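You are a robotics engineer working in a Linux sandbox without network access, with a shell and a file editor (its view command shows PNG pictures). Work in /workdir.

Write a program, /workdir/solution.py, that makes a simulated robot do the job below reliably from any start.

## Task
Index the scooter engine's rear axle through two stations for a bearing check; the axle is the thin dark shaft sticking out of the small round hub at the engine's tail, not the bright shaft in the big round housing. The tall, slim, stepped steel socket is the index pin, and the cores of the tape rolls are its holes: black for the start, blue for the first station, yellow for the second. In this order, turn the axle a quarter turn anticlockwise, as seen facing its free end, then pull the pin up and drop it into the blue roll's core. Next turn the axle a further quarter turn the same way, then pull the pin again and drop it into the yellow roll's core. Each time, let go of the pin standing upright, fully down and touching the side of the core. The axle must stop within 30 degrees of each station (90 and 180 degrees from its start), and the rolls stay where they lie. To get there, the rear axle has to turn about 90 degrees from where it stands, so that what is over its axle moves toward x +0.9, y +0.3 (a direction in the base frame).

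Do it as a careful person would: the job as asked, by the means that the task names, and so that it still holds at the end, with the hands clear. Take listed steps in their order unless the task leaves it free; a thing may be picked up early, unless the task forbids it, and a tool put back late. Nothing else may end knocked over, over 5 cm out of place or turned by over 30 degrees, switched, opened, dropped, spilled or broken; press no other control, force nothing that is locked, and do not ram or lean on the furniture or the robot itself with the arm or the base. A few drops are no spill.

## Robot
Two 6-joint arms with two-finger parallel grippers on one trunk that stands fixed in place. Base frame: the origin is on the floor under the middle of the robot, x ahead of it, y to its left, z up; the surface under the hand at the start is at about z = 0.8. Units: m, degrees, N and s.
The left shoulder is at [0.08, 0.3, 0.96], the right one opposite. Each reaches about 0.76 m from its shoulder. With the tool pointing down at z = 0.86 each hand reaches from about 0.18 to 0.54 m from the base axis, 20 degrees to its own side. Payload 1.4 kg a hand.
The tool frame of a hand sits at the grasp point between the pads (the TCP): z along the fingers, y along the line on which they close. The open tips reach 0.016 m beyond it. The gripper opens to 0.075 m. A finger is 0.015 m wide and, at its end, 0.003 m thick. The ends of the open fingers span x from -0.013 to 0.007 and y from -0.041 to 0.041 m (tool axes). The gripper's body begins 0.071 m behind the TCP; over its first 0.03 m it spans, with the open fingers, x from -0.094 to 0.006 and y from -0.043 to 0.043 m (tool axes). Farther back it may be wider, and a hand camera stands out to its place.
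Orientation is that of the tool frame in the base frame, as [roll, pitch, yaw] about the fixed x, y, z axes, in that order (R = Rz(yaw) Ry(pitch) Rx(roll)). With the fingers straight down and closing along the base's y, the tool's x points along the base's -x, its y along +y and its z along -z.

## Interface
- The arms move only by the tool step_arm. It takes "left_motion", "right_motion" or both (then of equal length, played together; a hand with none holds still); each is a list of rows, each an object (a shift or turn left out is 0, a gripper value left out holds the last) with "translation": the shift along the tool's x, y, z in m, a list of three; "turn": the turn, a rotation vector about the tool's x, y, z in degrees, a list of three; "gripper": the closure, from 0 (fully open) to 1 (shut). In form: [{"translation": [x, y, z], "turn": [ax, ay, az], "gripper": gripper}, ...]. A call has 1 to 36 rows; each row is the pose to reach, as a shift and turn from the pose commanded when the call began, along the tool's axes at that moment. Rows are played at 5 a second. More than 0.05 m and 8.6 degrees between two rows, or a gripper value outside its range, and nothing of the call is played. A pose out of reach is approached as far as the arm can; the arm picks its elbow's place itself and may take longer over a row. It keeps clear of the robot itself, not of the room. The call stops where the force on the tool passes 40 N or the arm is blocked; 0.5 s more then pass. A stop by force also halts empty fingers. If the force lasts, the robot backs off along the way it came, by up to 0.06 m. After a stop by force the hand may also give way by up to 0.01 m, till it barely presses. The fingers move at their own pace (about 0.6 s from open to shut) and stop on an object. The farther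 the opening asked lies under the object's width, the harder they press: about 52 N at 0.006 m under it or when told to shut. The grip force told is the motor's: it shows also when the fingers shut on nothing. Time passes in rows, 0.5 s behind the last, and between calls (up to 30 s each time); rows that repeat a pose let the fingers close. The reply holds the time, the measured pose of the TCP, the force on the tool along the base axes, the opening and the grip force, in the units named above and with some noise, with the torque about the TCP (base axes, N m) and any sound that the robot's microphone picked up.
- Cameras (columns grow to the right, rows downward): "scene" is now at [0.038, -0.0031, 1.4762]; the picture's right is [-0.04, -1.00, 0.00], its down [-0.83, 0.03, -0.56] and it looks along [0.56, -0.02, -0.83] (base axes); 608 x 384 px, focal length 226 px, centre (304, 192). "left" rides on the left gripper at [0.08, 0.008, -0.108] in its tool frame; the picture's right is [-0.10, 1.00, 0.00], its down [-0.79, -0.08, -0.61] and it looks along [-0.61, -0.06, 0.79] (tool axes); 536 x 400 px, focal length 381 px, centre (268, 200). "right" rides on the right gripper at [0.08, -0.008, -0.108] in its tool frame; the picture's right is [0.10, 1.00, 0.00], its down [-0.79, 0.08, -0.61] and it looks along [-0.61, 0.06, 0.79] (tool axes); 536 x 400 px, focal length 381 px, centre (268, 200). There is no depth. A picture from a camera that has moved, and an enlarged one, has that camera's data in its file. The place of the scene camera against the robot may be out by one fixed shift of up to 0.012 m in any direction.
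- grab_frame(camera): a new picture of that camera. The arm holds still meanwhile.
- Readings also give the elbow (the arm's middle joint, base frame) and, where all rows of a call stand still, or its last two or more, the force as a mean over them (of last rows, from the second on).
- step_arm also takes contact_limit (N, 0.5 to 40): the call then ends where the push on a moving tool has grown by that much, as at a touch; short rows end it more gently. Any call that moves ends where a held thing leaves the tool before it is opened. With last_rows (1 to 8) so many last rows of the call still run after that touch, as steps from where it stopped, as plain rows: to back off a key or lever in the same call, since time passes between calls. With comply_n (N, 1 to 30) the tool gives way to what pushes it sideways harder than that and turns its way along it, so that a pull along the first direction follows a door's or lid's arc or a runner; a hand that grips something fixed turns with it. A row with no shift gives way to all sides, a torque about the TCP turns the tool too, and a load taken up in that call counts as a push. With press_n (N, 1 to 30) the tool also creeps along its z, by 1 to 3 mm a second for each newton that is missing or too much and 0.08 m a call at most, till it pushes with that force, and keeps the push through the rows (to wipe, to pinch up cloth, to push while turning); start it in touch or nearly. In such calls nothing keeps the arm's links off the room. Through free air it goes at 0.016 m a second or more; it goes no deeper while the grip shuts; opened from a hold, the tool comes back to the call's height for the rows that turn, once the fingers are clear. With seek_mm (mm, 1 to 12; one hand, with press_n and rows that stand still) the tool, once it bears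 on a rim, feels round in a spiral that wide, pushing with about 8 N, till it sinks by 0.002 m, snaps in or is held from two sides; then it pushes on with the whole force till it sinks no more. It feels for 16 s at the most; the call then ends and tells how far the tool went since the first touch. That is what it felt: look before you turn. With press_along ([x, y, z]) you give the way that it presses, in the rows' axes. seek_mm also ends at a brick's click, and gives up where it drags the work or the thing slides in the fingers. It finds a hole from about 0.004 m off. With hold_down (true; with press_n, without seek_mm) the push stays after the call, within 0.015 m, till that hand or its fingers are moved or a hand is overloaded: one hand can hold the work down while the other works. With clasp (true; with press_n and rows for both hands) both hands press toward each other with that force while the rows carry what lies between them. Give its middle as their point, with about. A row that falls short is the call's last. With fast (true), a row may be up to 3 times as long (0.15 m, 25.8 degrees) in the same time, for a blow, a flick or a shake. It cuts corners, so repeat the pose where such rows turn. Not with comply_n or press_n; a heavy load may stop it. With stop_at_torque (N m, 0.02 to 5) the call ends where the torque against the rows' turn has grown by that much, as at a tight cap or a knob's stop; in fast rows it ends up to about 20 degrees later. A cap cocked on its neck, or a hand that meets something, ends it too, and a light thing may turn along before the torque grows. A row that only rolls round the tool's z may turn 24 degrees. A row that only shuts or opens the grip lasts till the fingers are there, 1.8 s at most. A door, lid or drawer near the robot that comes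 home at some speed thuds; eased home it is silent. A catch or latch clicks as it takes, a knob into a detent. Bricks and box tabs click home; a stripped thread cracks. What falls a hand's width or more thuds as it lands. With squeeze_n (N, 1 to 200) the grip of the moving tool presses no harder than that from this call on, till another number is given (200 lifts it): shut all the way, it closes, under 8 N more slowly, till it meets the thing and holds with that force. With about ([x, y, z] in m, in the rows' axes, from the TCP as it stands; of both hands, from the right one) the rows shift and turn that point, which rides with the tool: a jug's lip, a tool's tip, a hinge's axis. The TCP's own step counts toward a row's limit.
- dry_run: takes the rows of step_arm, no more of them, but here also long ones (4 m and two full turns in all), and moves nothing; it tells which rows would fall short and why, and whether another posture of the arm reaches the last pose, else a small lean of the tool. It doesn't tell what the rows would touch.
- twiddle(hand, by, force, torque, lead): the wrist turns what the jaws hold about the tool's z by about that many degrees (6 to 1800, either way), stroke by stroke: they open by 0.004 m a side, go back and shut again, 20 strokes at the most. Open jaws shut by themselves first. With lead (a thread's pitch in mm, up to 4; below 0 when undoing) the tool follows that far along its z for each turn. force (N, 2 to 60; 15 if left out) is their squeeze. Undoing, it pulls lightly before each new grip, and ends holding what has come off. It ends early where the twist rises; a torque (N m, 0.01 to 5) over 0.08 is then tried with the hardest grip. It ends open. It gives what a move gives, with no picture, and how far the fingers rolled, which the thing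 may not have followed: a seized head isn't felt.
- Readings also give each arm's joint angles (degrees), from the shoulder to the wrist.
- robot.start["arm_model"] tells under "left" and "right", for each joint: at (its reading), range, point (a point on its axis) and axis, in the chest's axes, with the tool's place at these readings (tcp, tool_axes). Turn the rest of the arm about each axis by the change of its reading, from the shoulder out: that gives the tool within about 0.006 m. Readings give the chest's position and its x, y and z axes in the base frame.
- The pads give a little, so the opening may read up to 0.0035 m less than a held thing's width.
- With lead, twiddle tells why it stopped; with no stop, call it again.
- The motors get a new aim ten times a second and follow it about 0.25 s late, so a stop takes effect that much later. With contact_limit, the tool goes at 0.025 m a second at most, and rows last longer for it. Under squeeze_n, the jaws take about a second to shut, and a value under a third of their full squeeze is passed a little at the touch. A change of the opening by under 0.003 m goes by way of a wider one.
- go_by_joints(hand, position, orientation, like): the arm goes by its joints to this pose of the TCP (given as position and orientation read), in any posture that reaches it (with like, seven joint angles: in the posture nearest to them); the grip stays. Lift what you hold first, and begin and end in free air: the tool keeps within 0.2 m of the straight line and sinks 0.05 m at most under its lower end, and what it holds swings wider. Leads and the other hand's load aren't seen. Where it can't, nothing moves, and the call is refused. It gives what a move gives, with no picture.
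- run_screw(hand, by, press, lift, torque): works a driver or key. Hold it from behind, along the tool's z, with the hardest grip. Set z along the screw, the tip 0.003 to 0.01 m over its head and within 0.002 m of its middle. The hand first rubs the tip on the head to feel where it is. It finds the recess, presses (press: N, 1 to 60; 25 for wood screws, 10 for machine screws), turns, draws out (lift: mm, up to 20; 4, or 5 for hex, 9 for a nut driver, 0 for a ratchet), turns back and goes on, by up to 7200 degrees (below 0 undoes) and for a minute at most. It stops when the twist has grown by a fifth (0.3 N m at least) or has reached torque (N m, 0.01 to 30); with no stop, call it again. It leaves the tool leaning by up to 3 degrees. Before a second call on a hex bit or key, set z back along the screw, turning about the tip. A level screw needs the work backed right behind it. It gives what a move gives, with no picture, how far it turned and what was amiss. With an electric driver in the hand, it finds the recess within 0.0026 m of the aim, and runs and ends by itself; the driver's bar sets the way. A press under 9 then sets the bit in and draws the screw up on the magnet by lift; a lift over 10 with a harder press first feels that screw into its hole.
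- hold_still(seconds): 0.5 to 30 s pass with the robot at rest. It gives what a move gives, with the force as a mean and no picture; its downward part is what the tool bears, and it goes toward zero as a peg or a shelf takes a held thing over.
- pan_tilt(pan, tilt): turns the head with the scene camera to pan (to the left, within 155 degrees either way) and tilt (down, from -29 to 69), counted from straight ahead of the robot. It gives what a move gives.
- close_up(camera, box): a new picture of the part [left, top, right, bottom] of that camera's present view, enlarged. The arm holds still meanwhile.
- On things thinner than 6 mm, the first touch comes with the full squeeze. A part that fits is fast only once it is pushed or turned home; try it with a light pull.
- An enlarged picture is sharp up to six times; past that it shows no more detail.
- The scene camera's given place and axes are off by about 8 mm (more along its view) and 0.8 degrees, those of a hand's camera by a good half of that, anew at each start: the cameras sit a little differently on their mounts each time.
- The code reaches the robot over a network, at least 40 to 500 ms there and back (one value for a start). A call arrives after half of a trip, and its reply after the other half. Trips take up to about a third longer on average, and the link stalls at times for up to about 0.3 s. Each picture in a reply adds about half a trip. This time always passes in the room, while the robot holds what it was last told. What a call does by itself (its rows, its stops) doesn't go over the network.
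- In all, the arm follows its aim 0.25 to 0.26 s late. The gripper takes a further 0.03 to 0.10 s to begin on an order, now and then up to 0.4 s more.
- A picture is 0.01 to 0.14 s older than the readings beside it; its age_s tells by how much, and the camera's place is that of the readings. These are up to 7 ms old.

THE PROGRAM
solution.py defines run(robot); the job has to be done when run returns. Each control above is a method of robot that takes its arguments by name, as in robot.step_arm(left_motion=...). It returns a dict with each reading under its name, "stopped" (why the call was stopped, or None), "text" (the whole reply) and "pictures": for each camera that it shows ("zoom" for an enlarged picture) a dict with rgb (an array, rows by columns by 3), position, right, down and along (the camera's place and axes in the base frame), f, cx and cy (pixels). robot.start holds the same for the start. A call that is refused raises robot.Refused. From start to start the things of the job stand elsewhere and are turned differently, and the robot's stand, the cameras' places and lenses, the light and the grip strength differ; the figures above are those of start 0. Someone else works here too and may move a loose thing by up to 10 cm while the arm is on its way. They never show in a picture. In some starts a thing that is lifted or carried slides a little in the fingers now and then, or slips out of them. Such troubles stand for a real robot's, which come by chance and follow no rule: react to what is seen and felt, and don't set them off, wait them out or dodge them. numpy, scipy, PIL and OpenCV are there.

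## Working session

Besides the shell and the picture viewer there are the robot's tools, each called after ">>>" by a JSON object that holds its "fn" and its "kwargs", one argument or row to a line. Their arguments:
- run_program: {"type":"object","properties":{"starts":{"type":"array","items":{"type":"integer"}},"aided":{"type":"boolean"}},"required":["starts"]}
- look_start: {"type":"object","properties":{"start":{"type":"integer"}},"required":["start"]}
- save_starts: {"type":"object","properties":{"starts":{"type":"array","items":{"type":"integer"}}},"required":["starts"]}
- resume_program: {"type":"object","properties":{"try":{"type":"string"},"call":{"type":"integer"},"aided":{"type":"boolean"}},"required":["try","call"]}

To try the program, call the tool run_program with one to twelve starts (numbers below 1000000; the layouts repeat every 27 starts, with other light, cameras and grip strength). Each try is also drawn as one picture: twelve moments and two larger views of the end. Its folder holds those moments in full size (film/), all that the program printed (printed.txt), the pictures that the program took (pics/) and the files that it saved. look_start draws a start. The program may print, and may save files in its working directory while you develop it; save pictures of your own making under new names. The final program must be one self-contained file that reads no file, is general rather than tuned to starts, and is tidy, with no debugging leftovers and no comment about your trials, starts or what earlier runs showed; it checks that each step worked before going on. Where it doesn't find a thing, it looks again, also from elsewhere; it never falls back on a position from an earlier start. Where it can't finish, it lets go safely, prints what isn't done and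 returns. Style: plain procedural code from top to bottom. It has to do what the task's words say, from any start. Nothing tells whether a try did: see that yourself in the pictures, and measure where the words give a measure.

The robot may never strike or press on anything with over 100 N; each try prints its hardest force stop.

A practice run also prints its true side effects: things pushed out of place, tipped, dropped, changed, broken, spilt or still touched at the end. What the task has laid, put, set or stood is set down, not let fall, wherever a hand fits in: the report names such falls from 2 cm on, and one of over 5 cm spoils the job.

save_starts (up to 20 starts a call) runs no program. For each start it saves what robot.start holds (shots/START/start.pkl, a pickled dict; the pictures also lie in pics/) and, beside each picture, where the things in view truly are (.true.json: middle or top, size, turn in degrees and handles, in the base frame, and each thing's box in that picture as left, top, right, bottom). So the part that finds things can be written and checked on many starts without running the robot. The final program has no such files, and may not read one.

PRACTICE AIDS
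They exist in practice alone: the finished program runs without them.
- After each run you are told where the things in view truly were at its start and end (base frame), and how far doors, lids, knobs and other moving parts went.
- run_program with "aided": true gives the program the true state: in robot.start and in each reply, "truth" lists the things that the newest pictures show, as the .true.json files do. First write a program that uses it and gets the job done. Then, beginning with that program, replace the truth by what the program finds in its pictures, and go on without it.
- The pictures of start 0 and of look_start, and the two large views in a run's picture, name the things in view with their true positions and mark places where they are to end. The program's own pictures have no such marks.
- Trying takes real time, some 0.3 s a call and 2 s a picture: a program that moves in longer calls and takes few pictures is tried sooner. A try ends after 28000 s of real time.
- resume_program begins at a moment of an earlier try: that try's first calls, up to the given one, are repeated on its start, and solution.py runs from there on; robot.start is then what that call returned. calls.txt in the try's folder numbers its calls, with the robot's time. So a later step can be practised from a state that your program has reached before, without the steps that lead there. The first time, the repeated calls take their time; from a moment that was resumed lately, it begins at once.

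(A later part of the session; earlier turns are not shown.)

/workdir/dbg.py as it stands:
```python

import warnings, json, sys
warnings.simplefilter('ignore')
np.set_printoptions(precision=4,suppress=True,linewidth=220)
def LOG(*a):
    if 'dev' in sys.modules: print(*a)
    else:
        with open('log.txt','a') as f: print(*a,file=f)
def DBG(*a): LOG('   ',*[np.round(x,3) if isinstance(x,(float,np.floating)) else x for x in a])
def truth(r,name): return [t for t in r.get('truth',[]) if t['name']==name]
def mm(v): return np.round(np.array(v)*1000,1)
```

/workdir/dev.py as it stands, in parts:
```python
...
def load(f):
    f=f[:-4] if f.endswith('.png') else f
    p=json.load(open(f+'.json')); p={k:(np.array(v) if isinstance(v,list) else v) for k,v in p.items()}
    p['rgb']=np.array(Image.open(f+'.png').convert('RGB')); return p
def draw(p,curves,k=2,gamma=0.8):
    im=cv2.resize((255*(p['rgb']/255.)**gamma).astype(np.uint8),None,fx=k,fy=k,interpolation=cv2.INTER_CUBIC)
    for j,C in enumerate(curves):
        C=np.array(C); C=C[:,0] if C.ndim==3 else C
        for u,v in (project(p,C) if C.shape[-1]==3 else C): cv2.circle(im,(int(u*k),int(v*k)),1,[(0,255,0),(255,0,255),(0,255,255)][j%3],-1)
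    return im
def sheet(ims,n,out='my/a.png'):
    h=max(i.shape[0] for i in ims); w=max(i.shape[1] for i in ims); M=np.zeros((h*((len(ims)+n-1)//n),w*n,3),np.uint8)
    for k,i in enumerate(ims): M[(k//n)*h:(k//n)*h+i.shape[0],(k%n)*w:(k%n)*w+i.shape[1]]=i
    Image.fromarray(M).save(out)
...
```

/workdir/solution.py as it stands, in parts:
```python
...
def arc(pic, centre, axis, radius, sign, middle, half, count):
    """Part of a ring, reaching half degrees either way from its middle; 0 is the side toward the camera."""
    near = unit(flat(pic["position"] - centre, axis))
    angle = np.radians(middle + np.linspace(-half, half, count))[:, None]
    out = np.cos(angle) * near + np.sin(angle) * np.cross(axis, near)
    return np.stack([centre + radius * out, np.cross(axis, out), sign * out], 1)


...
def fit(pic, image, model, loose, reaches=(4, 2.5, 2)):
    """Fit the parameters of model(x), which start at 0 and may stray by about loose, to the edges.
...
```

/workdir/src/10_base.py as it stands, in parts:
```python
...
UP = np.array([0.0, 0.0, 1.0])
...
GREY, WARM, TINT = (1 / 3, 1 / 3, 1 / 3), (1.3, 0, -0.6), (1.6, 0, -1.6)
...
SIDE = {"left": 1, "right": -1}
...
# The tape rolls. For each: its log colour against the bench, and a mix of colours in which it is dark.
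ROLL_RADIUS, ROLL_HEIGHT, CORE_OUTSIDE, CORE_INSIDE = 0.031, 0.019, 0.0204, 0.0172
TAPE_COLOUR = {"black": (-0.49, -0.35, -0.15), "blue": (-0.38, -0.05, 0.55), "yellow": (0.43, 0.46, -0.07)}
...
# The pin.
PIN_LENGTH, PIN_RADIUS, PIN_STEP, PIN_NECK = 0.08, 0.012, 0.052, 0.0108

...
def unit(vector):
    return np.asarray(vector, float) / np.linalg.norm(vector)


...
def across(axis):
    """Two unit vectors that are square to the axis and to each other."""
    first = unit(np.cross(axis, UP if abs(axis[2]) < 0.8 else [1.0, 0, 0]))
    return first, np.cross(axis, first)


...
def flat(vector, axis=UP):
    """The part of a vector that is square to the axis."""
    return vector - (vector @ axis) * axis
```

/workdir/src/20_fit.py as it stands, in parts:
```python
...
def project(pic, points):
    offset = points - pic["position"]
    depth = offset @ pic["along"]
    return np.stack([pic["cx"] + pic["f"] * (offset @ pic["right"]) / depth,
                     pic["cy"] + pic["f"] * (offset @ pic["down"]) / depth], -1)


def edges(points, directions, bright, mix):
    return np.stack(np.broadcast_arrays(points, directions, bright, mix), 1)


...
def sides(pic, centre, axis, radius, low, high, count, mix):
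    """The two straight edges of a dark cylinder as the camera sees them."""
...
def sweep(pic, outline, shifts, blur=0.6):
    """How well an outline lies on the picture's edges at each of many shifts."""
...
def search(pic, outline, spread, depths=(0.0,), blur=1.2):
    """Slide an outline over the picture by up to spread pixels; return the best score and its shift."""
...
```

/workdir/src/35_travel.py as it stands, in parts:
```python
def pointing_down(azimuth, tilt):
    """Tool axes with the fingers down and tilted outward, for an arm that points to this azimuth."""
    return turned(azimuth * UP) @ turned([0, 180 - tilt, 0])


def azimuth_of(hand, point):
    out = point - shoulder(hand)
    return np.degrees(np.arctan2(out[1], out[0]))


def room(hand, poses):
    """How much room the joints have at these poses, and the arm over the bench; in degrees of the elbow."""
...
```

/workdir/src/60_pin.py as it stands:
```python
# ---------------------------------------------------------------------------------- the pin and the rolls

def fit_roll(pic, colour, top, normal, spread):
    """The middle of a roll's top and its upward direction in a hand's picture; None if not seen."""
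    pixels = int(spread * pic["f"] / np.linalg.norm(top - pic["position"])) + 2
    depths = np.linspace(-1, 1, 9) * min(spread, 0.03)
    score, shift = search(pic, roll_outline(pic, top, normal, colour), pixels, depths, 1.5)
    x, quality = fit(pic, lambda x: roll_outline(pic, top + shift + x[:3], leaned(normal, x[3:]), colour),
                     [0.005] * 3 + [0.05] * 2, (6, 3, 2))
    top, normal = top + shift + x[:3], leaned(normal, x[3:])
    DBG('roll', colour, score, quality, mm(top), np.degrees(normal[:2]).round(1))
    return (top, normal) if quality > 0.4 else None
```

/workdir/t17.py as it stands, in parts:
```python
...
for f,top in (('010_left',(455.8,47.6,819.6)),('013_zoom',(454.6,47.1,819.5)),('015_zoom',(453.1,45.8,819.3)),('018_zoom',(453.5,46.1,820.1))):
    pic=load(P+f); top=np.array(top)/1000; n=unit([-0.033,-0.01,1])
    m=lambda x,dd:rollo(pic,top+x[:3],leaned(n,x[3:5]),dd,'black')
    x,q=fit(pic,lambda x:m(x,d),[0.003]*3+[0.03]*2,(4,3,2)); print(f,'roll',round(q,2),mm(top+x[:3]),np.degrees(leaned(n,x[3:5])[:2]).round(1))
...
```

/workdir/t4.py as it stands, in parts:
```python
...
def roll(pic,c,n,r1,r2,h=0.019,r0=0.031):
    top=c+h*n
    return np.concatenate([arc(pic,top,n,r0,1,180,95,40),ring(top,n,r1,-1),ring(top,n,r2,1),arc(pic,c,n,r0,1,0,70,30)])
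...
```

View /workdir/my/a.png

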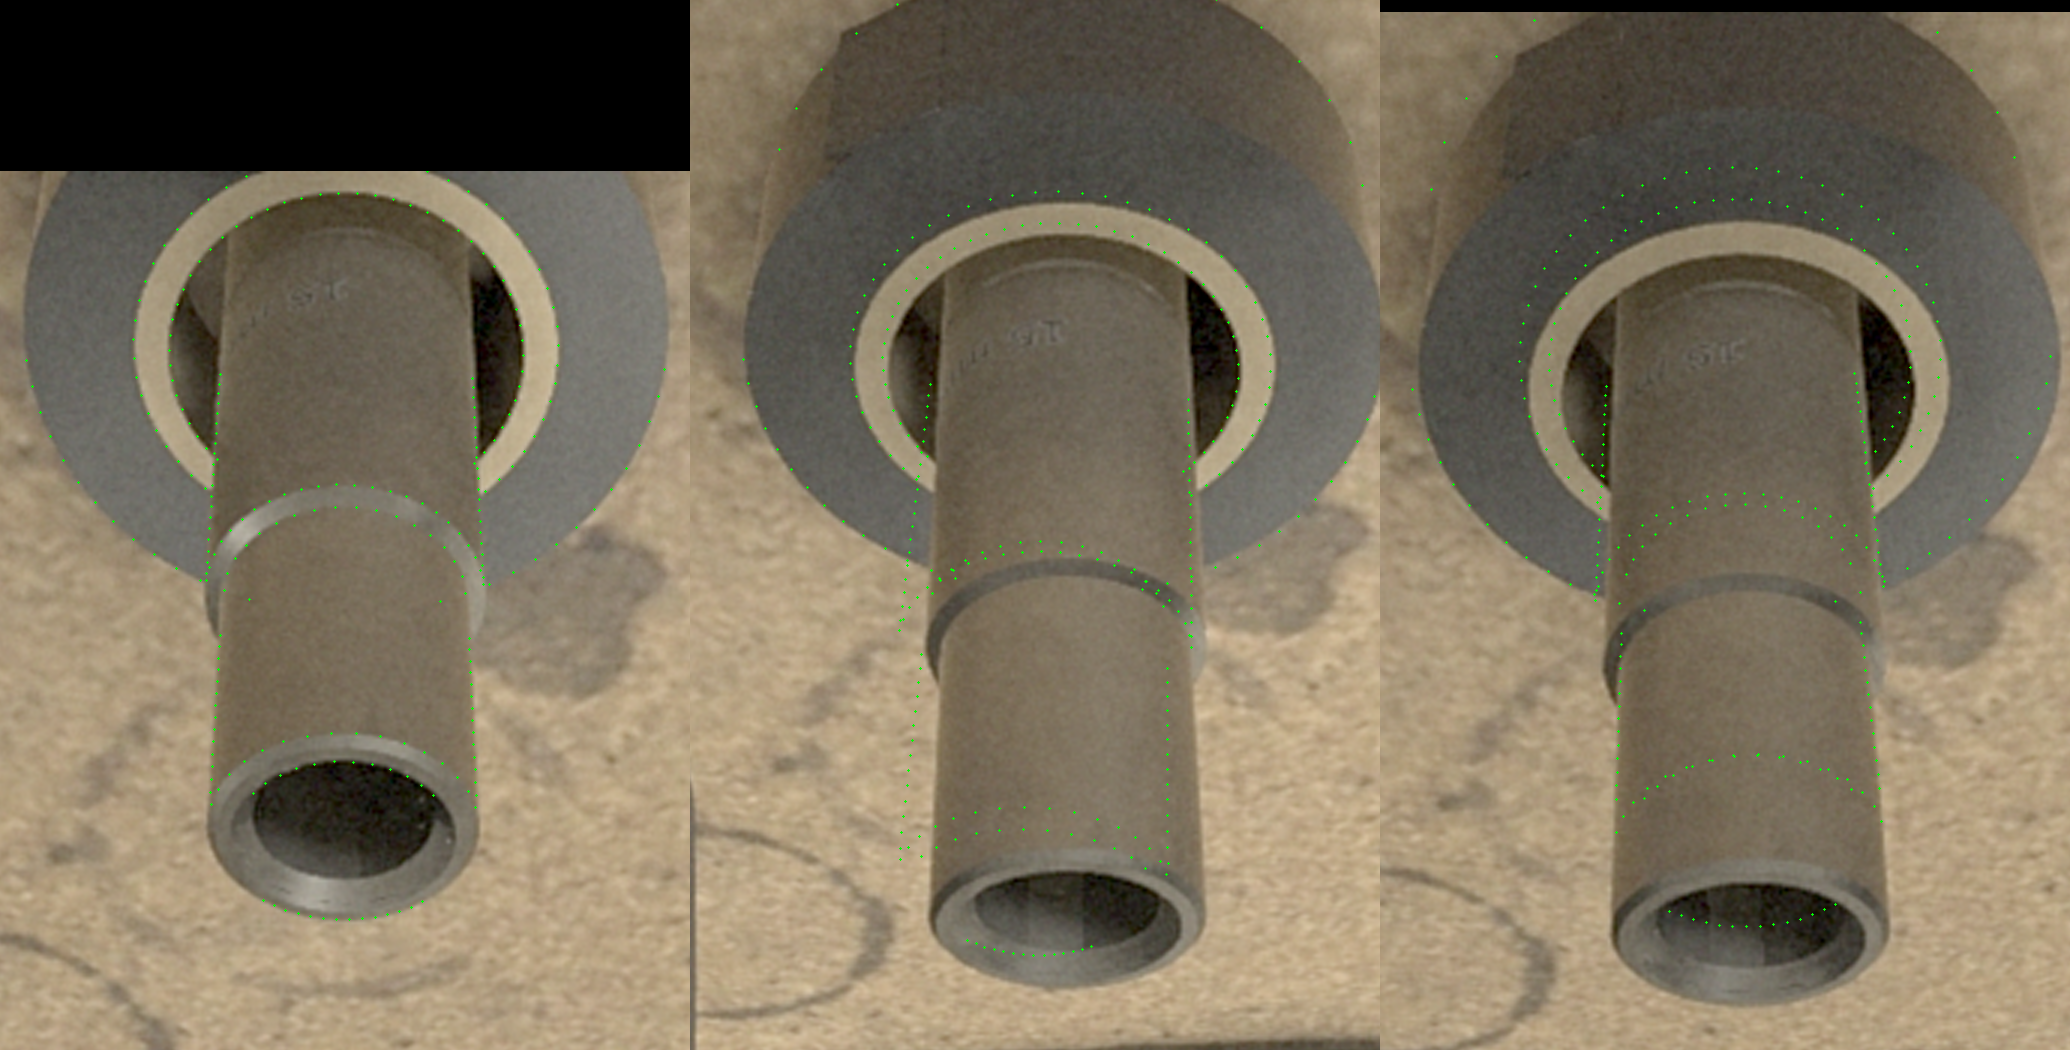

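```bash
cd /workdir && python3 - <<'E'
s=open('t17.py').read()
s=s.replace("n=unit([-0.033,-0.01,1])\n","n=unit([-0.033,-0.01,1]); top,n=fit_roll(pic,'black',top,n,0.01)\n")
open('t17.py','w').write(s)
E
python3 t17.py
```

```text
    roll black 0.498 0.544 [457.7  48.3 824.5] [-2.6 -0.3]
010_left roll 0.71 [457.3  48.5 824.9] [-1.6 -0.9]
   free 0.74 [457.6  48.3 824.1] [-2.7 -0.1] [20.65 16.88 19.  ]
   joint 0.74 [457.4  48.4 824.4] [-2.1 -0.5] [52.98 53.95 10.46 79.34  7.65  5.44  0.5  12.1 ]
    roll black 0.501 0.603 [456.3  47.8 824.4] [-1.8 -0.8]
013_zoom roll 0.77 [456.3  47.8 824.4] [-1.8 -0.8]
   free 0.78 [456.6  47.6 823.9] [-2.1 -0.6] [20.58 17.15 19.  ]
   joint 0.79 [456.5  47.7 824.1] [-1.8 -0.8] [52.67 53.58 10.64 79.24  8.42 10.2   0.5  12.14]
    roll black 0.61 0.721 [454.9  46.5 824.2] [-2.1 -0.9]
015_zoom roll 0.91 [454.9  46.5 824.2] [-2.1 -0.9]
   free 0.92 [455.1  46.4 824.1] [-2.  -0.8] [20.61 17.11 19.  ]
   joint 0.83 [455.   46.5 824.2] [-1.8 -0.8] [53.1  52.99 10.67 79.38  8.34 10.15  0.5  12.11]
    roll black 0.579 0.699 [455.3  46.8 825. ] [-2.2 -0.9]
018_zoom roll 0.89 [455.3  46.8 825. ] [-2.2 -0.8]
   free 0.89 [455.5  46.7 824.8] [-2.  -0.8] [20.61 17.14 19.  ]
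   joint 0.79 [455.4  46.7 824.9] [-1.9 -0.8] [52.97 53.18 10.7  79.35  8.36 10.19  0.5  12.18]
```

View /workdir/my/a.png

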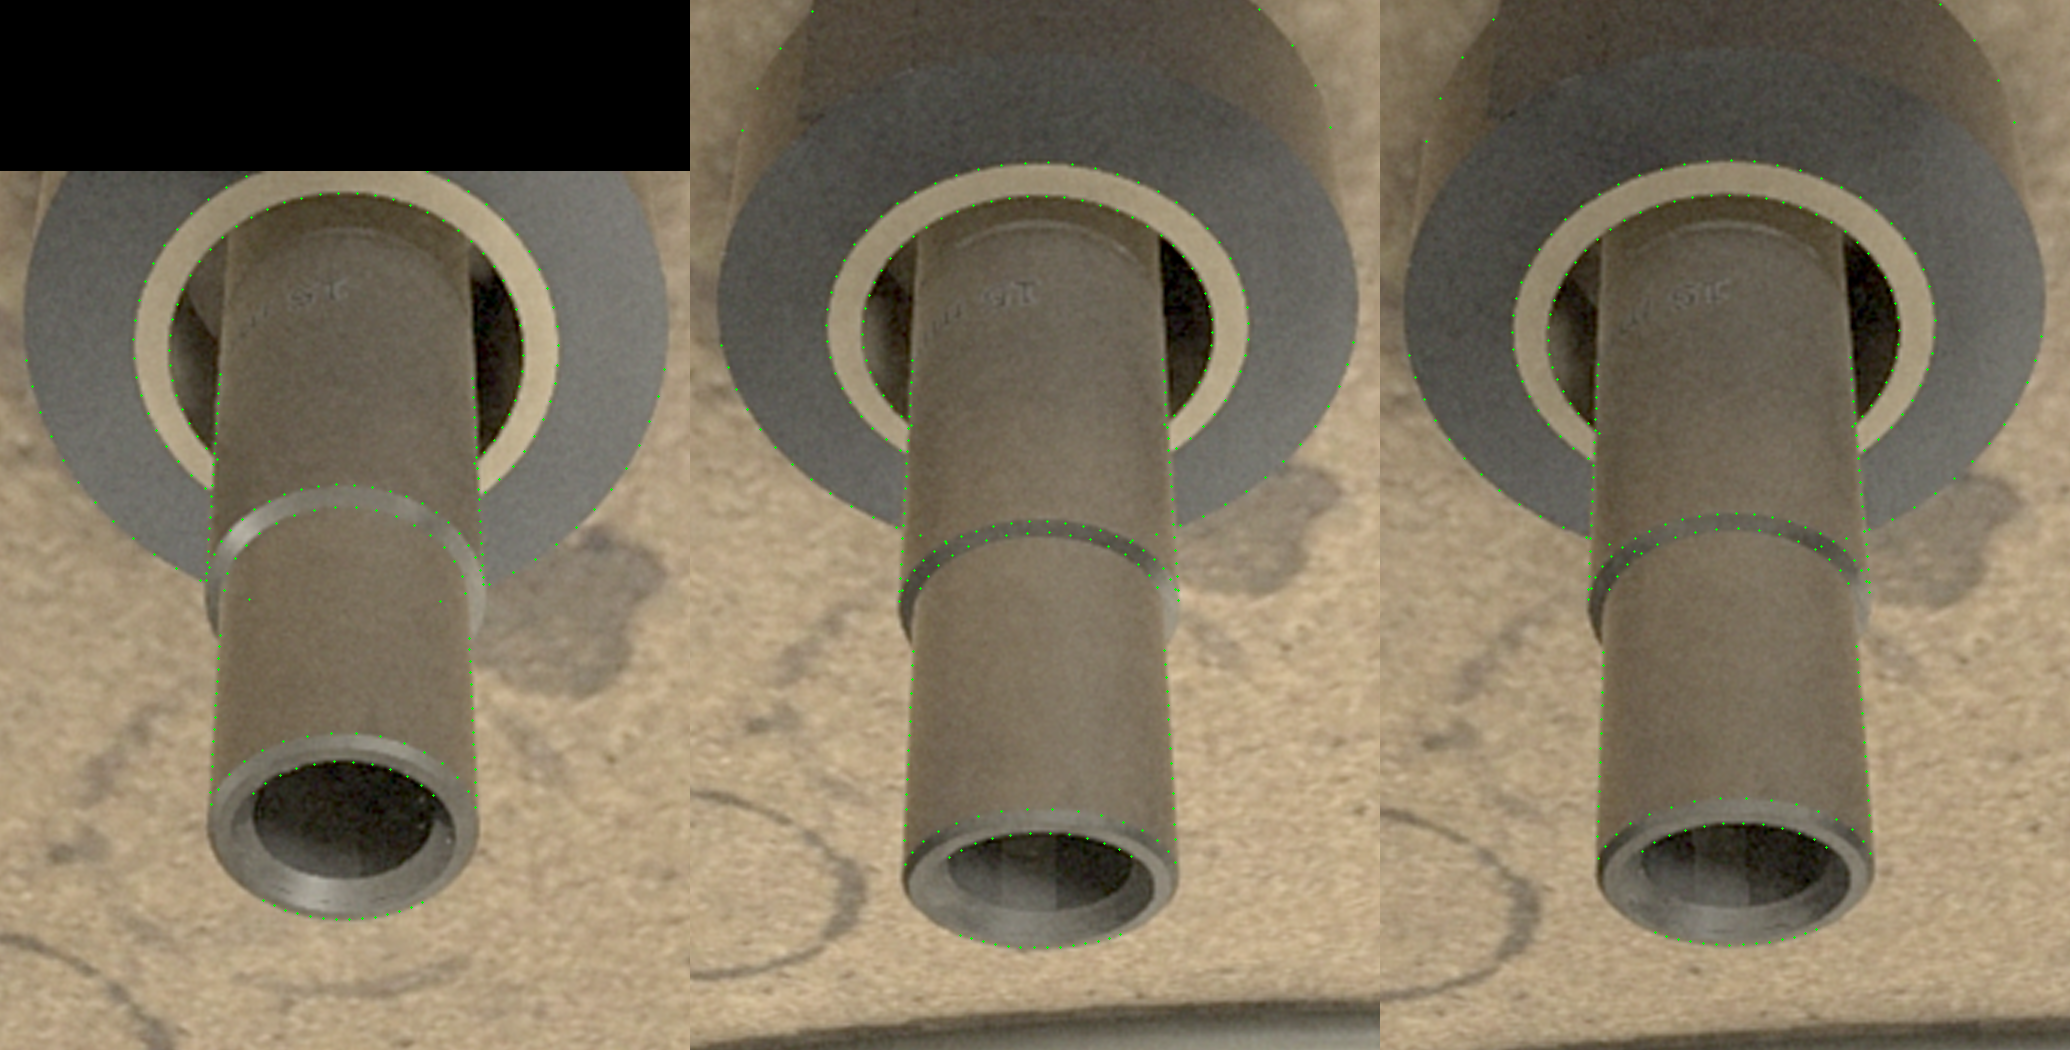

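```bash
cd /workdir && cat > t18.py <<'E'
from dev import *
def T(s):
    d=json.load(open(glob.glob(f'shots/{s}/pics/*scene*.true.json')[0])); return d if isinstance(d,list) else d.get('things',d)
for t in T(7): print({k:v for k,v in t.items() if k!='box'})
for s in Ss:
    tt=T(s); hub=[t for t in tt if t['name']=='rear axle']; rolls=[np.array(t['centre']) for t in tt if t['name']=='insulating tape']
    if not hub or len(rolls)<3: print(s,'?',len(rolls)); continue
    hub=np.array(hub[0]['centre']); a=np.array([-0.326,0.945,0])
    row=[]
    for r in rolls:
        row.append(f"{r[:2]} a{(r-hub)@a:.2f} "+' '.join(h[0]+str([int(room(h,[(np.r_[r[:2],0.8+z],pointing_down(azimuth_of(h,r),t)) for z in (0.07,0.11)])) for t in (10,20,30)]) for h in SIDE))
    print(s,' | '.join(row))
E
python3 t18.py
```

```text
{'name': 'rear axle', 'centre': [0.708, -0.137, 0.909], 'handles': [[0.702, -0.122, 0.909]], 'moves': 'turns', 'axis': [-0.33, 0.94, 0.0], 'pivot': [0.71, -0.145, 0.909], 'now': 0.0, 'shut_open': [0.0, 360.0]}
{'name': 'deep socket', 'centre': [0.4, 0.2, 0.84], 'size': [0.024, 0.024, 0.08], 'yaw': -90.0, 'tilt': 0, 'foot_top_z': [0.8, 0.88]}
{'name': 'insulating tape', 'centre': [0.362, 0.073, 0.809], 'size': [0.062, 0.062, 0.019], 'yaw': 34.0, 'tilt': 0, 'foot_top_z': [0.8, 0.819]}
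{'name': 'insulating tape', 'centre': [0.304, -0.049, 0.809], 'size': [0.062, 0.062, 0.019], 'yaw': -174.0, 'tilt': 0, 'foot_top_z': [0.8, 0.819]}
{'name': 'lighter flint wheel', 'centre': [0.276, -0.487, 0.865], 'moves': 'turns', 'axis': [0.26, -0.97, 0.0], 'pivot': [0.276, -0.487, 0.865], 'now': -0.0, 'shut_open': [0.0, 360.0]}
{'name': 'lighter gas key', 'centre': [0.271, -0.489, 0.859], 'handles': [[0.271, -0.489, 0.861]], 'moves': 'slides', 'axis': [0.0, 0.0, -1.0], 'now': -0.0, 'shut_open': [0.0, 0.003]}
{'name': 'lighter', 'centre': [0.279, -0.487, 0.834], 'size': [0.018, 0.014, 0.068], 'yaw': -165.0, 'tilt': 0, 'foot_top_z': [0.8, 0.868]}
{'name': 'engine spark plug', 'centre': [0.354, -0.346, 1.173], 'handles': [[0.333, -0.354, 1.168]], 'moves': 'turns', 'axis': [-0.9, -0.38, -0.22], 'pivot': [0.369, -0.34, 1.176], 'now': 0.0, 'shut_open': [0.0, 360.0]}
{'name': 'centre stand', 'centre': [0.362, -0.306, 0.905], 'moves': 'turns', 'axis': [0.33, -0.94, 0.0], 'pivot': [0.403, -0.301, 0.96], 'now': -0.0, 'shut_open': [85.0, 0.0]}
{'name': 'insulating tape', 'centre': [0.4, 0.2, 0.809], 'size': [0.062, 0.062, 0.019], 'yaw': -90.0, 'tilt': 0, 'foot_top_z': [0.8, 0.819]}
{'name': 'clear box lid', 'centre': [0.331, -0.653, 0.854], 'handles': [[0.321, -0.663, 0.886]], 'moves': 'turns', 'axis': [-0.67, 0.75, 0.0], 'pivot': [0.337, -0.648, 0.822], 'now': 69.0, 'shut_open': [0.0, 170.0]}
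{'name': 'ratchet', 'centre': [0.388, -0.572, 0.811], 'size': [0.165, 0.021, 0.023], 'yaw': 129.0, 'tilt': 0, 'foot_top_z': [0.8, 0.823]}
{'name': 'clear plastic box', 'centre': [0.313, -0.67, 0.811], 'size': [0.143, 0.066, 0.022], 'yaw': 132.0, 'tilt': 0, 'foot_top_z': [0.8, 0.822]}
{'name': 'crankshaft', 'centre': [0.464, -0.228, 1.063], 'handles': [[0.456, -0.206, 1.062]], 'moves': 'turns', 'axis': [-0.33, 0.94, 0.0], 'pivot': [0.465, -0.232, 1.063], 'now': 0.0, 'shut_open': [0.0, 360.0]}
{'name': 'ratchet reversing lever', 'centre': [0.424, -0.63, 0.81], 'moves': 'turns', 'axis': [-0.78, -0.63, 0.0], 'pivot': [0.432, -0.627, 0.811], 'now': 25.0, 'shut_open': [-25.0, 25.0]}
{'name': 'grease brush', 'centre': [0.58, 0.29, 0.808], 'size': [0.155, 0.03, 0.016], 'yaw': 2.0, 'tilt': 0, 'foot_top_z': [0.8, 0.816], 'handles': [[0.534, 0.288, 0.808]]}
0 [ 0.345 -0.037] a0.37 l[42, 62, 68] r[58, 66, 54] | [ 0.378 -0.164] a0.24 l[-62, -21, 27] r[65, 55, 44] | [0.45 0.05] a0.42 l[33, 54, 71] r[-26, 22, 48]
1 [0.344 0.126] a0.32 l[63, 52, 41] r[-14, 30, 53] | [0.356 0.014] a0.21 l[52, 72, 60] r[46, 66, 66] | [0.4  0.25] a0.42 l[65, 54, 43] r[-141, -100, -57]
2 [0.378 0.02 ] a0.32 l[48, 68, 63] r[38, 59, 71] | [ 0.361 -0.092] a0.22 l[4, 40, 60] r[62, 60, 48] | [0.45 0.15] a0.42 l[50, 70, 62] r[-93, -52, -9]
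3 [ 0.355 -0.097] a0.31 l[4, 40, 60] r[63, 58, 47] | [ 0.347 -0.198] a0.22 l[-73, -32, 17] r[56, 45, 35] | [0.45 0.05] a0.42 l[33, 54, 71] r[-26, 22, 48]
4 [ 0.353 -0.15 ] a0.36 l[-38, 7, 42] r[62, 51, 40] | [ 0.376 -0.257] a0.25 l[-136, -94, -52] r[59, 48, 38] | [ 0.45 -0.05] a0.42 l[-26, 22, 48] r[33, 54, 71]
5 [ 0.356 -0.01 ] a0.33 l[47, 67, 65] r[51, 71, 61] | [ 0.291 -0.122] a0.24 l[21, 47, 65] r[53, 42, 32] | [0.4 0.1] a0.42 l[56, 68, 55] r[-26, 21, 48]
6 [ 0.424 -0.008] a0.31 l[24, 49, 66] r[31, 53, 70] | [ 0.286 -0.144] a0.23 l[-2, 38, 59] r[48, 39, 29] | [0.4 0.1] a0.42 l[56, 68, 55] r[-26, 21, 48]
7 [0.362 0.073] a0.31 l[60, 63, 51] r[22, 47, 65] | [ 0.304 -0.049] a0.21 l[48, 68, 64] r[65, 56, 45] | [0.4 0.2] a0.42 l[64, 57, 46] r[-102, -60, -18]
8 [ 0.435 -0.093] a0.23 l[-44, -3, 39] r[47, 67, 65] | [ 0.28  -0.102] a0.27 l[35, 56, 72] r[54, 43, 33] | [0.4 0.1] a0.42 l[56, 68, 55] r[-26, 21, 48]
9 [0.344 0.048] a0.34 l[59, 64, 52] r[39, 60, 71] | [ 0.375 -0.064] a0.22 l[20, 47, 65] r[56, 68, 55] | [0.4  0.15] a0.42 l[61, 62, 50] r[-63, -22, 26]
10 [0.377 0.056] a0.34 l[55, 70, 57] r[24, 49, 66] | [ 0.299 -0.11 ] a0.21 l[26, 50, 67] r[56, 45, 35] | [0.4  0.15] a0.42 l[61, 62, 50] r[-63, -22, 26]
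11 [0.362 0.097] a0.29 l[62, 60, 48] r[-2, 38, 58] | [ 0.36  -0.008] a0.19 l[46, 66, 65] r[50, 70, 62] | [0.4  0.25] a0.42 l[65, 54, 43] r[-141, -100, -57]
13 [0.425 0.047] a0.27 l[41, 61, 69] r[-7, 35, 57] | [ 0.346 -0.043] a0.21 l[40, 61, 70] r[58, 65, 53] | [0.4 0.2] a0.42 l[64, 57, 46] r[-102, -60, -18]
14 [0.343 0.106] a0.35 l[65, 54, 43] r[3, 40, 60] | [ 0.39  -0.057] a0.18 l[16, 44, 63] r[52, 73, 60] | [0.4 0.2] a0.42 l[64, 57, 46] r[-102, -60, -18]
15 [0.361 0.046] a0.35 l[56, 68, 55] r[35, 56, 72] | [ 0.381 -0.074] a0.23 l[7, 41, 61] r[57, 67, 55] | [0.45 0.15] a0.42 l[50, 70, 62] r[-93, -52, -9]
16 [0.334 0.114] a0.36 l[63, 51, 40] r[0, 39, 59] | [ 0.378 -0.024] a0.21 l[37, 58, 72] r[49, 69, 63] | [0.4 0.2] a0.42 l[64, 57, 46] r[-102, -60, -18]
17 [0.327 0.044] a0.36 l[61, 61, 49] r[44, 64, 67] | [ 0.362 -0.061] a0.25 l[29, 51, 68] r[58, 65, 53] | [0.45 0.15] a0.42 l[50, 70, 62] r[-93, -52, -9]
18 [0.43  0.031] a0.31 l[36, 57, 73] r[0, 39, 59] | [ 0.397 -0.098] a0.20 l[-23, 24, 49] r[57, 68, 55] | [0.45 0.15] a0.42 l[50, 70, 62] r[-93, -52, -9]
20 [0.303 0.118] a0.33 l[55, 45, 34] r[19, 46, 64] | [ 0.423 -0.002] a0.17 l[28, 51, 68] r[29, 52, 69] | [0.4  0.25] a0.42 l[65, 54, 43] r[-141, -100, -57]
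21 [0.415 0.073] a0.25 l[49, 69, 63] r[-17, 28, 52] | [0.288 0.068] a0.28 l[61, 50, 39] r[45, 65, 66] | [0.4  0.25] a0.42 l[65, 54, 43] r[-141, -100, -57]
22 [ 0.308 -0.119] a0.24 l[15, 44, 63] r[56, 46, 35] | [ 0.399 -0.148] a0.18 l[-61, -20, 27] r[61, 62, 50] | [0.4 0.1] a0.42 l[56, 68, 55] r[-26, 21, 48]
23 [0.365 0.033] a0.32 l[53, 71, 58] r[38, 59, 71] | [ 0.311 -0.1  ] a0.21 l[28, 51, 68] r[60, 49, 38] | [0.4  0.15] a0.42 l[61, 62, 50] r[-63, -22, 26]
24 [0.385 0.083] a0.31 l[57, 67, 55] r[-5, 36, 57] | [ 0.387 -0.023] a0.21 l[34, 56, 72] r[47, 67, 65] | [0.4 0.2] a0.42 l[64, 57, 46] r[-102, -60, -18]
25 [0.358 0.145] a0.44 l[64, 53, 41] r[-36, 9, 43] | [ 0.345 -0.085] a0.23 l[22, 48, 66] r[63, 58, 46] | [0.45 0.15] a0.42 l[50, 70, 62] r[-93, -52, -9]
27 [ 0.345 -0.037] a0.37 l[42, 62, 68] r[58, 66, 54] | [ 0.378 -0.164] a0.24 l[-62, -21, 27] r[65, 55, 44] | [0.45 0.05] a0.42 l[33, 54, 71] r[-26, 22, 48]
28 [0.344 0.126] a0.32 l[63, 52, 41] r[-14, 30, 53] | [0.356 0.014] a0.21 l[52, 72, 60] r[46, 66, 66] | [0.4  0.25] a0.42 l[65, 54, 43] r[-141, -100, -57]
29 [0.378 0.02 ] a0.32 l[48, 68, 63] r[38, 59, 71] | [ 0.361 -0.092] a0.22 l[4, 40, 60] r[62, 60, 48] | [0.45 0.15] a0.42 l[50, 70, 62] r[-93, -52, -9]
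39 [0.426 0.087] a0.30 l[48, 68, 63] r[-34, 13, 44] | [ 0.384 -0.023] a0.21 l[36, 57, 73] r[48, 68, 64] | [0.4 0.2] a0.42 l[64, 57, 46] r[-102, -60, -18]
46 [0.36  0.054] a0.29 l[58, 66, 54] r[32, 54, 70] | [ 0.356 -0.05 ] a0.20 l[35, 56, 72] r[58, 66, 54] | [0.4 0.2] a0.42 l[64, 57, 46] r[-102, -60, -18]
```

```bash
cd /workdir && python3 - <<'E'
def sub(f,*pairs):
    s=open(f).read()
    for a,b in zip(pairs[::2],pairs[1::2]):
        assert s.count(a)==1,(f,a,s.count(a)); s=s.replace(a,b)
    open(f,'w').write(s)
sub('src/10_base.py','0.031, 0.019, 0.0204, 0.0172','0.031, 0.019, 0.02055, 0.0172',
'PIN_LENGTH, PIN_RADIUS, PIN_STEP, PIN_NECK = 0.08, 0.012, 0.052, 0.0108',
'PIN_LENGTH, PIN_RADIUS, PIN_STEP, PIN_NECK, PIN_RIM, PIN_BORE = 0.08, 0.0121, 0.0526, 0.01065, 0.0101, 0.0085')
E
cat >> src/60_pin.py <<'E'

def pin_outline(pic, foot, axis, lifted):
    """The pin's edges. Its side mirrors the bench, while its step and its top mirror the grey ceiling."""
    top = foot + PIN_LENGTH * axis
    parts = [sides(pic, foot, axis, PIN_RADIUS, 0.003 if lifted else ROLL_HEIGHT, PIN_STEP - 0.001, 20, WARM),
             sides(pic, foot, axis, PIN_RADIUS, ROLL_HEIGHT, PIN_STEP - 0.012, 8, np.negative(TINT)),
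             sides(pic, foot, axis, PIN_NECK, PIN_STEP + 0.004, PIN_LENGTH - 0.003, 10, WARM),
             arc(pic, foot + PIN_STEP * axis, axis, PIN_RADIUS, 1, 0, 80, 20, TINT),
             arc(pic, foot + (PIN_STEP + 0.0009) * axis, axis, PIN_NECK, -1, 0, 70, 16, TINT),
             arc(pic, top - 0.0007 * axis, axis, PIN_NECK, 1, 0, 75, 16, TINT),
             arc(pic, top, axis, PIN_BORE, 1, 0, 55, 12, GREY),
             arc(pic, top, axis, PIN_RIM, 1, 180, 45, 14, WARM)]
    if lifted:
        parts.append(arc(pic, foot + 0.0005 * axis, axis, PIN_RADIUS, 1, 0, 75, 20, WARM))
    return np.concatenate(parts)


def refine_pin(pic, foot, axis, lifted, loose_height, loose_lean):
    """Fit a pin that is about in place. Its height and its lean toward the camera show least well."""
    near = unit(flat(pic["position"] - foot, axis))
    ways = np.array([near, np.cross(axis, near), axis])

    def pin(x):
        lean = x[3:] @ ways[:2]
        return foot + x[:3] @ ways - PIN_STEP * lean, unit(axis + lean)

    x, quality = fit(pic, lambda x: pin_outline(pic, *pin(x), lifted), [0.002, 0.002, loose_height, loose_lean, 0.02], (5, 3, 2))
    DBG('pin', lifted, quality, mm(pin(x)[0]), np.degrees(pin(x)[1][:2]).round(1))
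    return pin(x) if quality > 0.45 else None


def fit_standing_pin(pic, top, normal):
    """The foot and axis of the pin that stands in a roll; None if it is not there."""
    foot = top - ROLL_HEIGHT * normal
    first, second = across(normal)
    steps = np.arange(-0.0064, 0.0065, 0.0004)
    shifts = (steps[:, None, None] * first + steps[:, None] * second).reshape(-1, 3)
    scores = sweep(pic, pin_outline(pic, foot, normal, False), shifts, 1.5)
    DBG('standing', scores.max())
    return refine_pin(pic, foot + shifts[scores.argmax()], normal, False, 0.0001, 0.001)


def fit_held_pin(pic, foot, axis, lifted):
    """The foot and axis of the pin in the fingers, which may have slid; None if it is not seen."""
    score, shift = search(pic, pin_outline(pic, foot, axis, lifted), 30, (-0.004, 0.0, 0.004), 1.5)
    DBG('held', score, mm(shift))
    return refine_pin(pic, foot + shift, axis, lifted, 0.002, 0.03 if lifted else 0.002)
E
cat > t19.py <<'E'
from dev import *
P='runs/014_start0/pics/'
ims=[]
def rel(pin,roll,pic):
    top,n=roll; near=unit(flat(pic['position']-top,n)); W=np.array([near,np.cross(n,near),n])
    print('      REL foot',mm(W@(pin[0]-top+ROLL_HEIGHT*n)),'lean',np.degrees(W[:2]@pin[1]).round(2))
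def show(pic,pin,roll,lifted):
    u,v=project(pic,pin[0]+0.045*pin[1]).astype(int)
    im=np.pad(draw(pic,[pin_outline(pic,*pin,lifted)],2,0.6),((400,400),(0,0),(0,0))); ims.append(im[400+2*(v-165):400+2*(v+165),2*(u-75):2*(u+75)])
for f,c,top in (('010_left','black',(457,48,824)),('013_zoom','black',(457,48,824)),('015_zoom','black',(457,48,824)),('018_zoom','black',(457,48,824)),('074_zoom','blue',(351,-42,825))):
    pic=load(P+f); print(f); roll=fit_roll(pic,c,np.array(top)/1000,UP,0.01); pin=fit_standing_pin(pic,*roll); rel(pin,roll,pic); show(pic,pin,roll,False)
for f,c,top,h in (('023_zoom','black',(457,48,824),0),('028_zoom','black',(457,48,824),.034),('038_zoom','blue',(351,-42,825),.021),('045_zoom','blue',(351,-42,825),0.001),('052_zoom','blue',(351,-42,825),0),('055_zoom','blue',(351,-42,825),0),('061_zoom','blue',(351,-42,825),0),('070_zoom','blue',(351,-42,825),0)):
    pic=load(P+f); print(f); roll=fit_roll(pic,c,np.array(top)/1000,UP,0.01); pin=fit_held_pin(pic,roll[0]+(h-ROLL_HEIGHT)*roll[1],roll[1],h>0.015)
    if pin: rel(pin,roll,pic); show(pic,pin,roll,h>0.015)
sheet(ims,7)
E
python3 t19.py
```

```text
010_left
    roll black 0.498 0.529 [457.8  48.2 824.1] [-2.3 -0.3]
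    standing 0.313
    pin False 0.565 [458.6  47.7 805.1] [-2.1 -0.1]
      REL foot [-0.5  0.4 -0.1] lean [-0.05 -0.35]
013_zoom
    roll black 0.501 0.596 [456.6  47.6 823.9] [-2.  -0.6]
    standing 0.338
    pin False 0.669 [457.4  47.9 805.2] [-2.1 -0.7]
      REL foot [-0.  -0.2  0.2] lean [-0.07  0.14]
015_zoom
    roll black 0.598 0.721 [455.   46.5 824.2] [-1.9 -0.9]
    standing 0.427
    pin False 0.558 [455.8  46.7 805.2] [-1.8 -0.9]
      REL foot [-0.2 -0.1 -0. ] lean [-0.03 -0.02]
018_zoom
    roll black 0.571 0.699 [455.4  46.7 824.9] [-2.  -0.9]
    standing 0.424
    pin False 0.571 [456.4  47.2 806. ] [-2.1 -1. ]
      REL foot [-0.2 -0.3  0. ] lean [0.01 0.08]
074_zoom
    roll blue 0.595 0.684 [351.3 -41.3 825.5] [-1.9 -0. ]
    standing 0.399
    pin False 0.604 [352.6 -42.3 806.5] [-1.8  0. ]
      REL foot [-1.2  0.   0. ] lean [-0.01 -0.09]
023_zoom
    roll black 0.553 0.669 [455.6  47.2 824.5] [-2.  -0.8]
    held 0.399 [-1.  -1.8  0.5]
    pin False 0.604 [456.2  47.5 806.1] [-2.8 -2.3]
      REL foot [0.1 0.  0.6] lean [-0.17  1.73]
028_zoom
    roll black 0.454 0.566 [457.2  48.1 825.3] [-2.  -0.6]
    held 0.413 [ 0.9 -3.3 -3.1]
    pin True 0.678 [455.6  45.8 840.2] [-2.3  0. ]
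      REL foot [-0.4  2.4 34. ] lean [ 0.68 -0.3 ]
038_zoom
    roll blue 0.566 0.654 [351.7 -42.1 826. ] [-2.   0.1]
    held 0.368 [ 0.1  0.3 -0.4]
    pin True 0.678 [351.6 -42.2 828.6] [-2.4  1. ]
      REL foot [-0.   0.1 21.6] lean [ 1.04 -0.16]
045_zoom
    roll blue 0.592 0.699 [351.6 -41.5 826.2] [-2.  -0.1]
    held 0.301 [ 0.2  0.5 -0.4]
    pin False 0.604 [352.  -41.8 808.4] [-2.3  0.7]
      REL foot [-0.2  0.4  1.2] lean [ 0.9  -0.24]
052_zoom
    roll blue 0.589 0.691 [351.5 -40.7 824.7] [-1.8 -0.2]
    held 0.315 [0.8 0.4 0.2]
    pin False 0.623 [352.4 -41.3 805.9] [-1.7  0.3]
      REL foot [-0.7  0.2  0.1] lean [ 0.3  -0.43]
055_zoom
    roll blue 0.589 0.699 [351.6 -40.3 824.7] [-1.7 -0.3]
    held 0.317 [0.8 0.4 0.2]
    pin False 0.61 [352.4 -41.  805.8] [-1.4  0.4]
      REL foot [-0.7  0.3  0.1] lean [ 0.35 -0.65]
061_zoom
    roll blue 0.6 0.706 [352.1 -39.8 824.4] [-1.8 -0.4]
    held 0.33 [1.4 0.8 0.2]
    pin False 0.565 [352.9 -40.3 805.7] [-0.7  0.8]
      REL foot [-0.6  0.2  0.3] lean [ 0.37 -1.64]
070_zoom
    roll blue 0.599 0.699 [352.  -39.9 823.9] [-1.9 -0.4]
    held 0.342 [2.3 0.3 1.9]
    pin False 0.617 [353.9 -41.  805.5] [0.1 0.1]
      REL foot [-1.8 -0.4  0.5] lean [-0.7  -1.94]
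```

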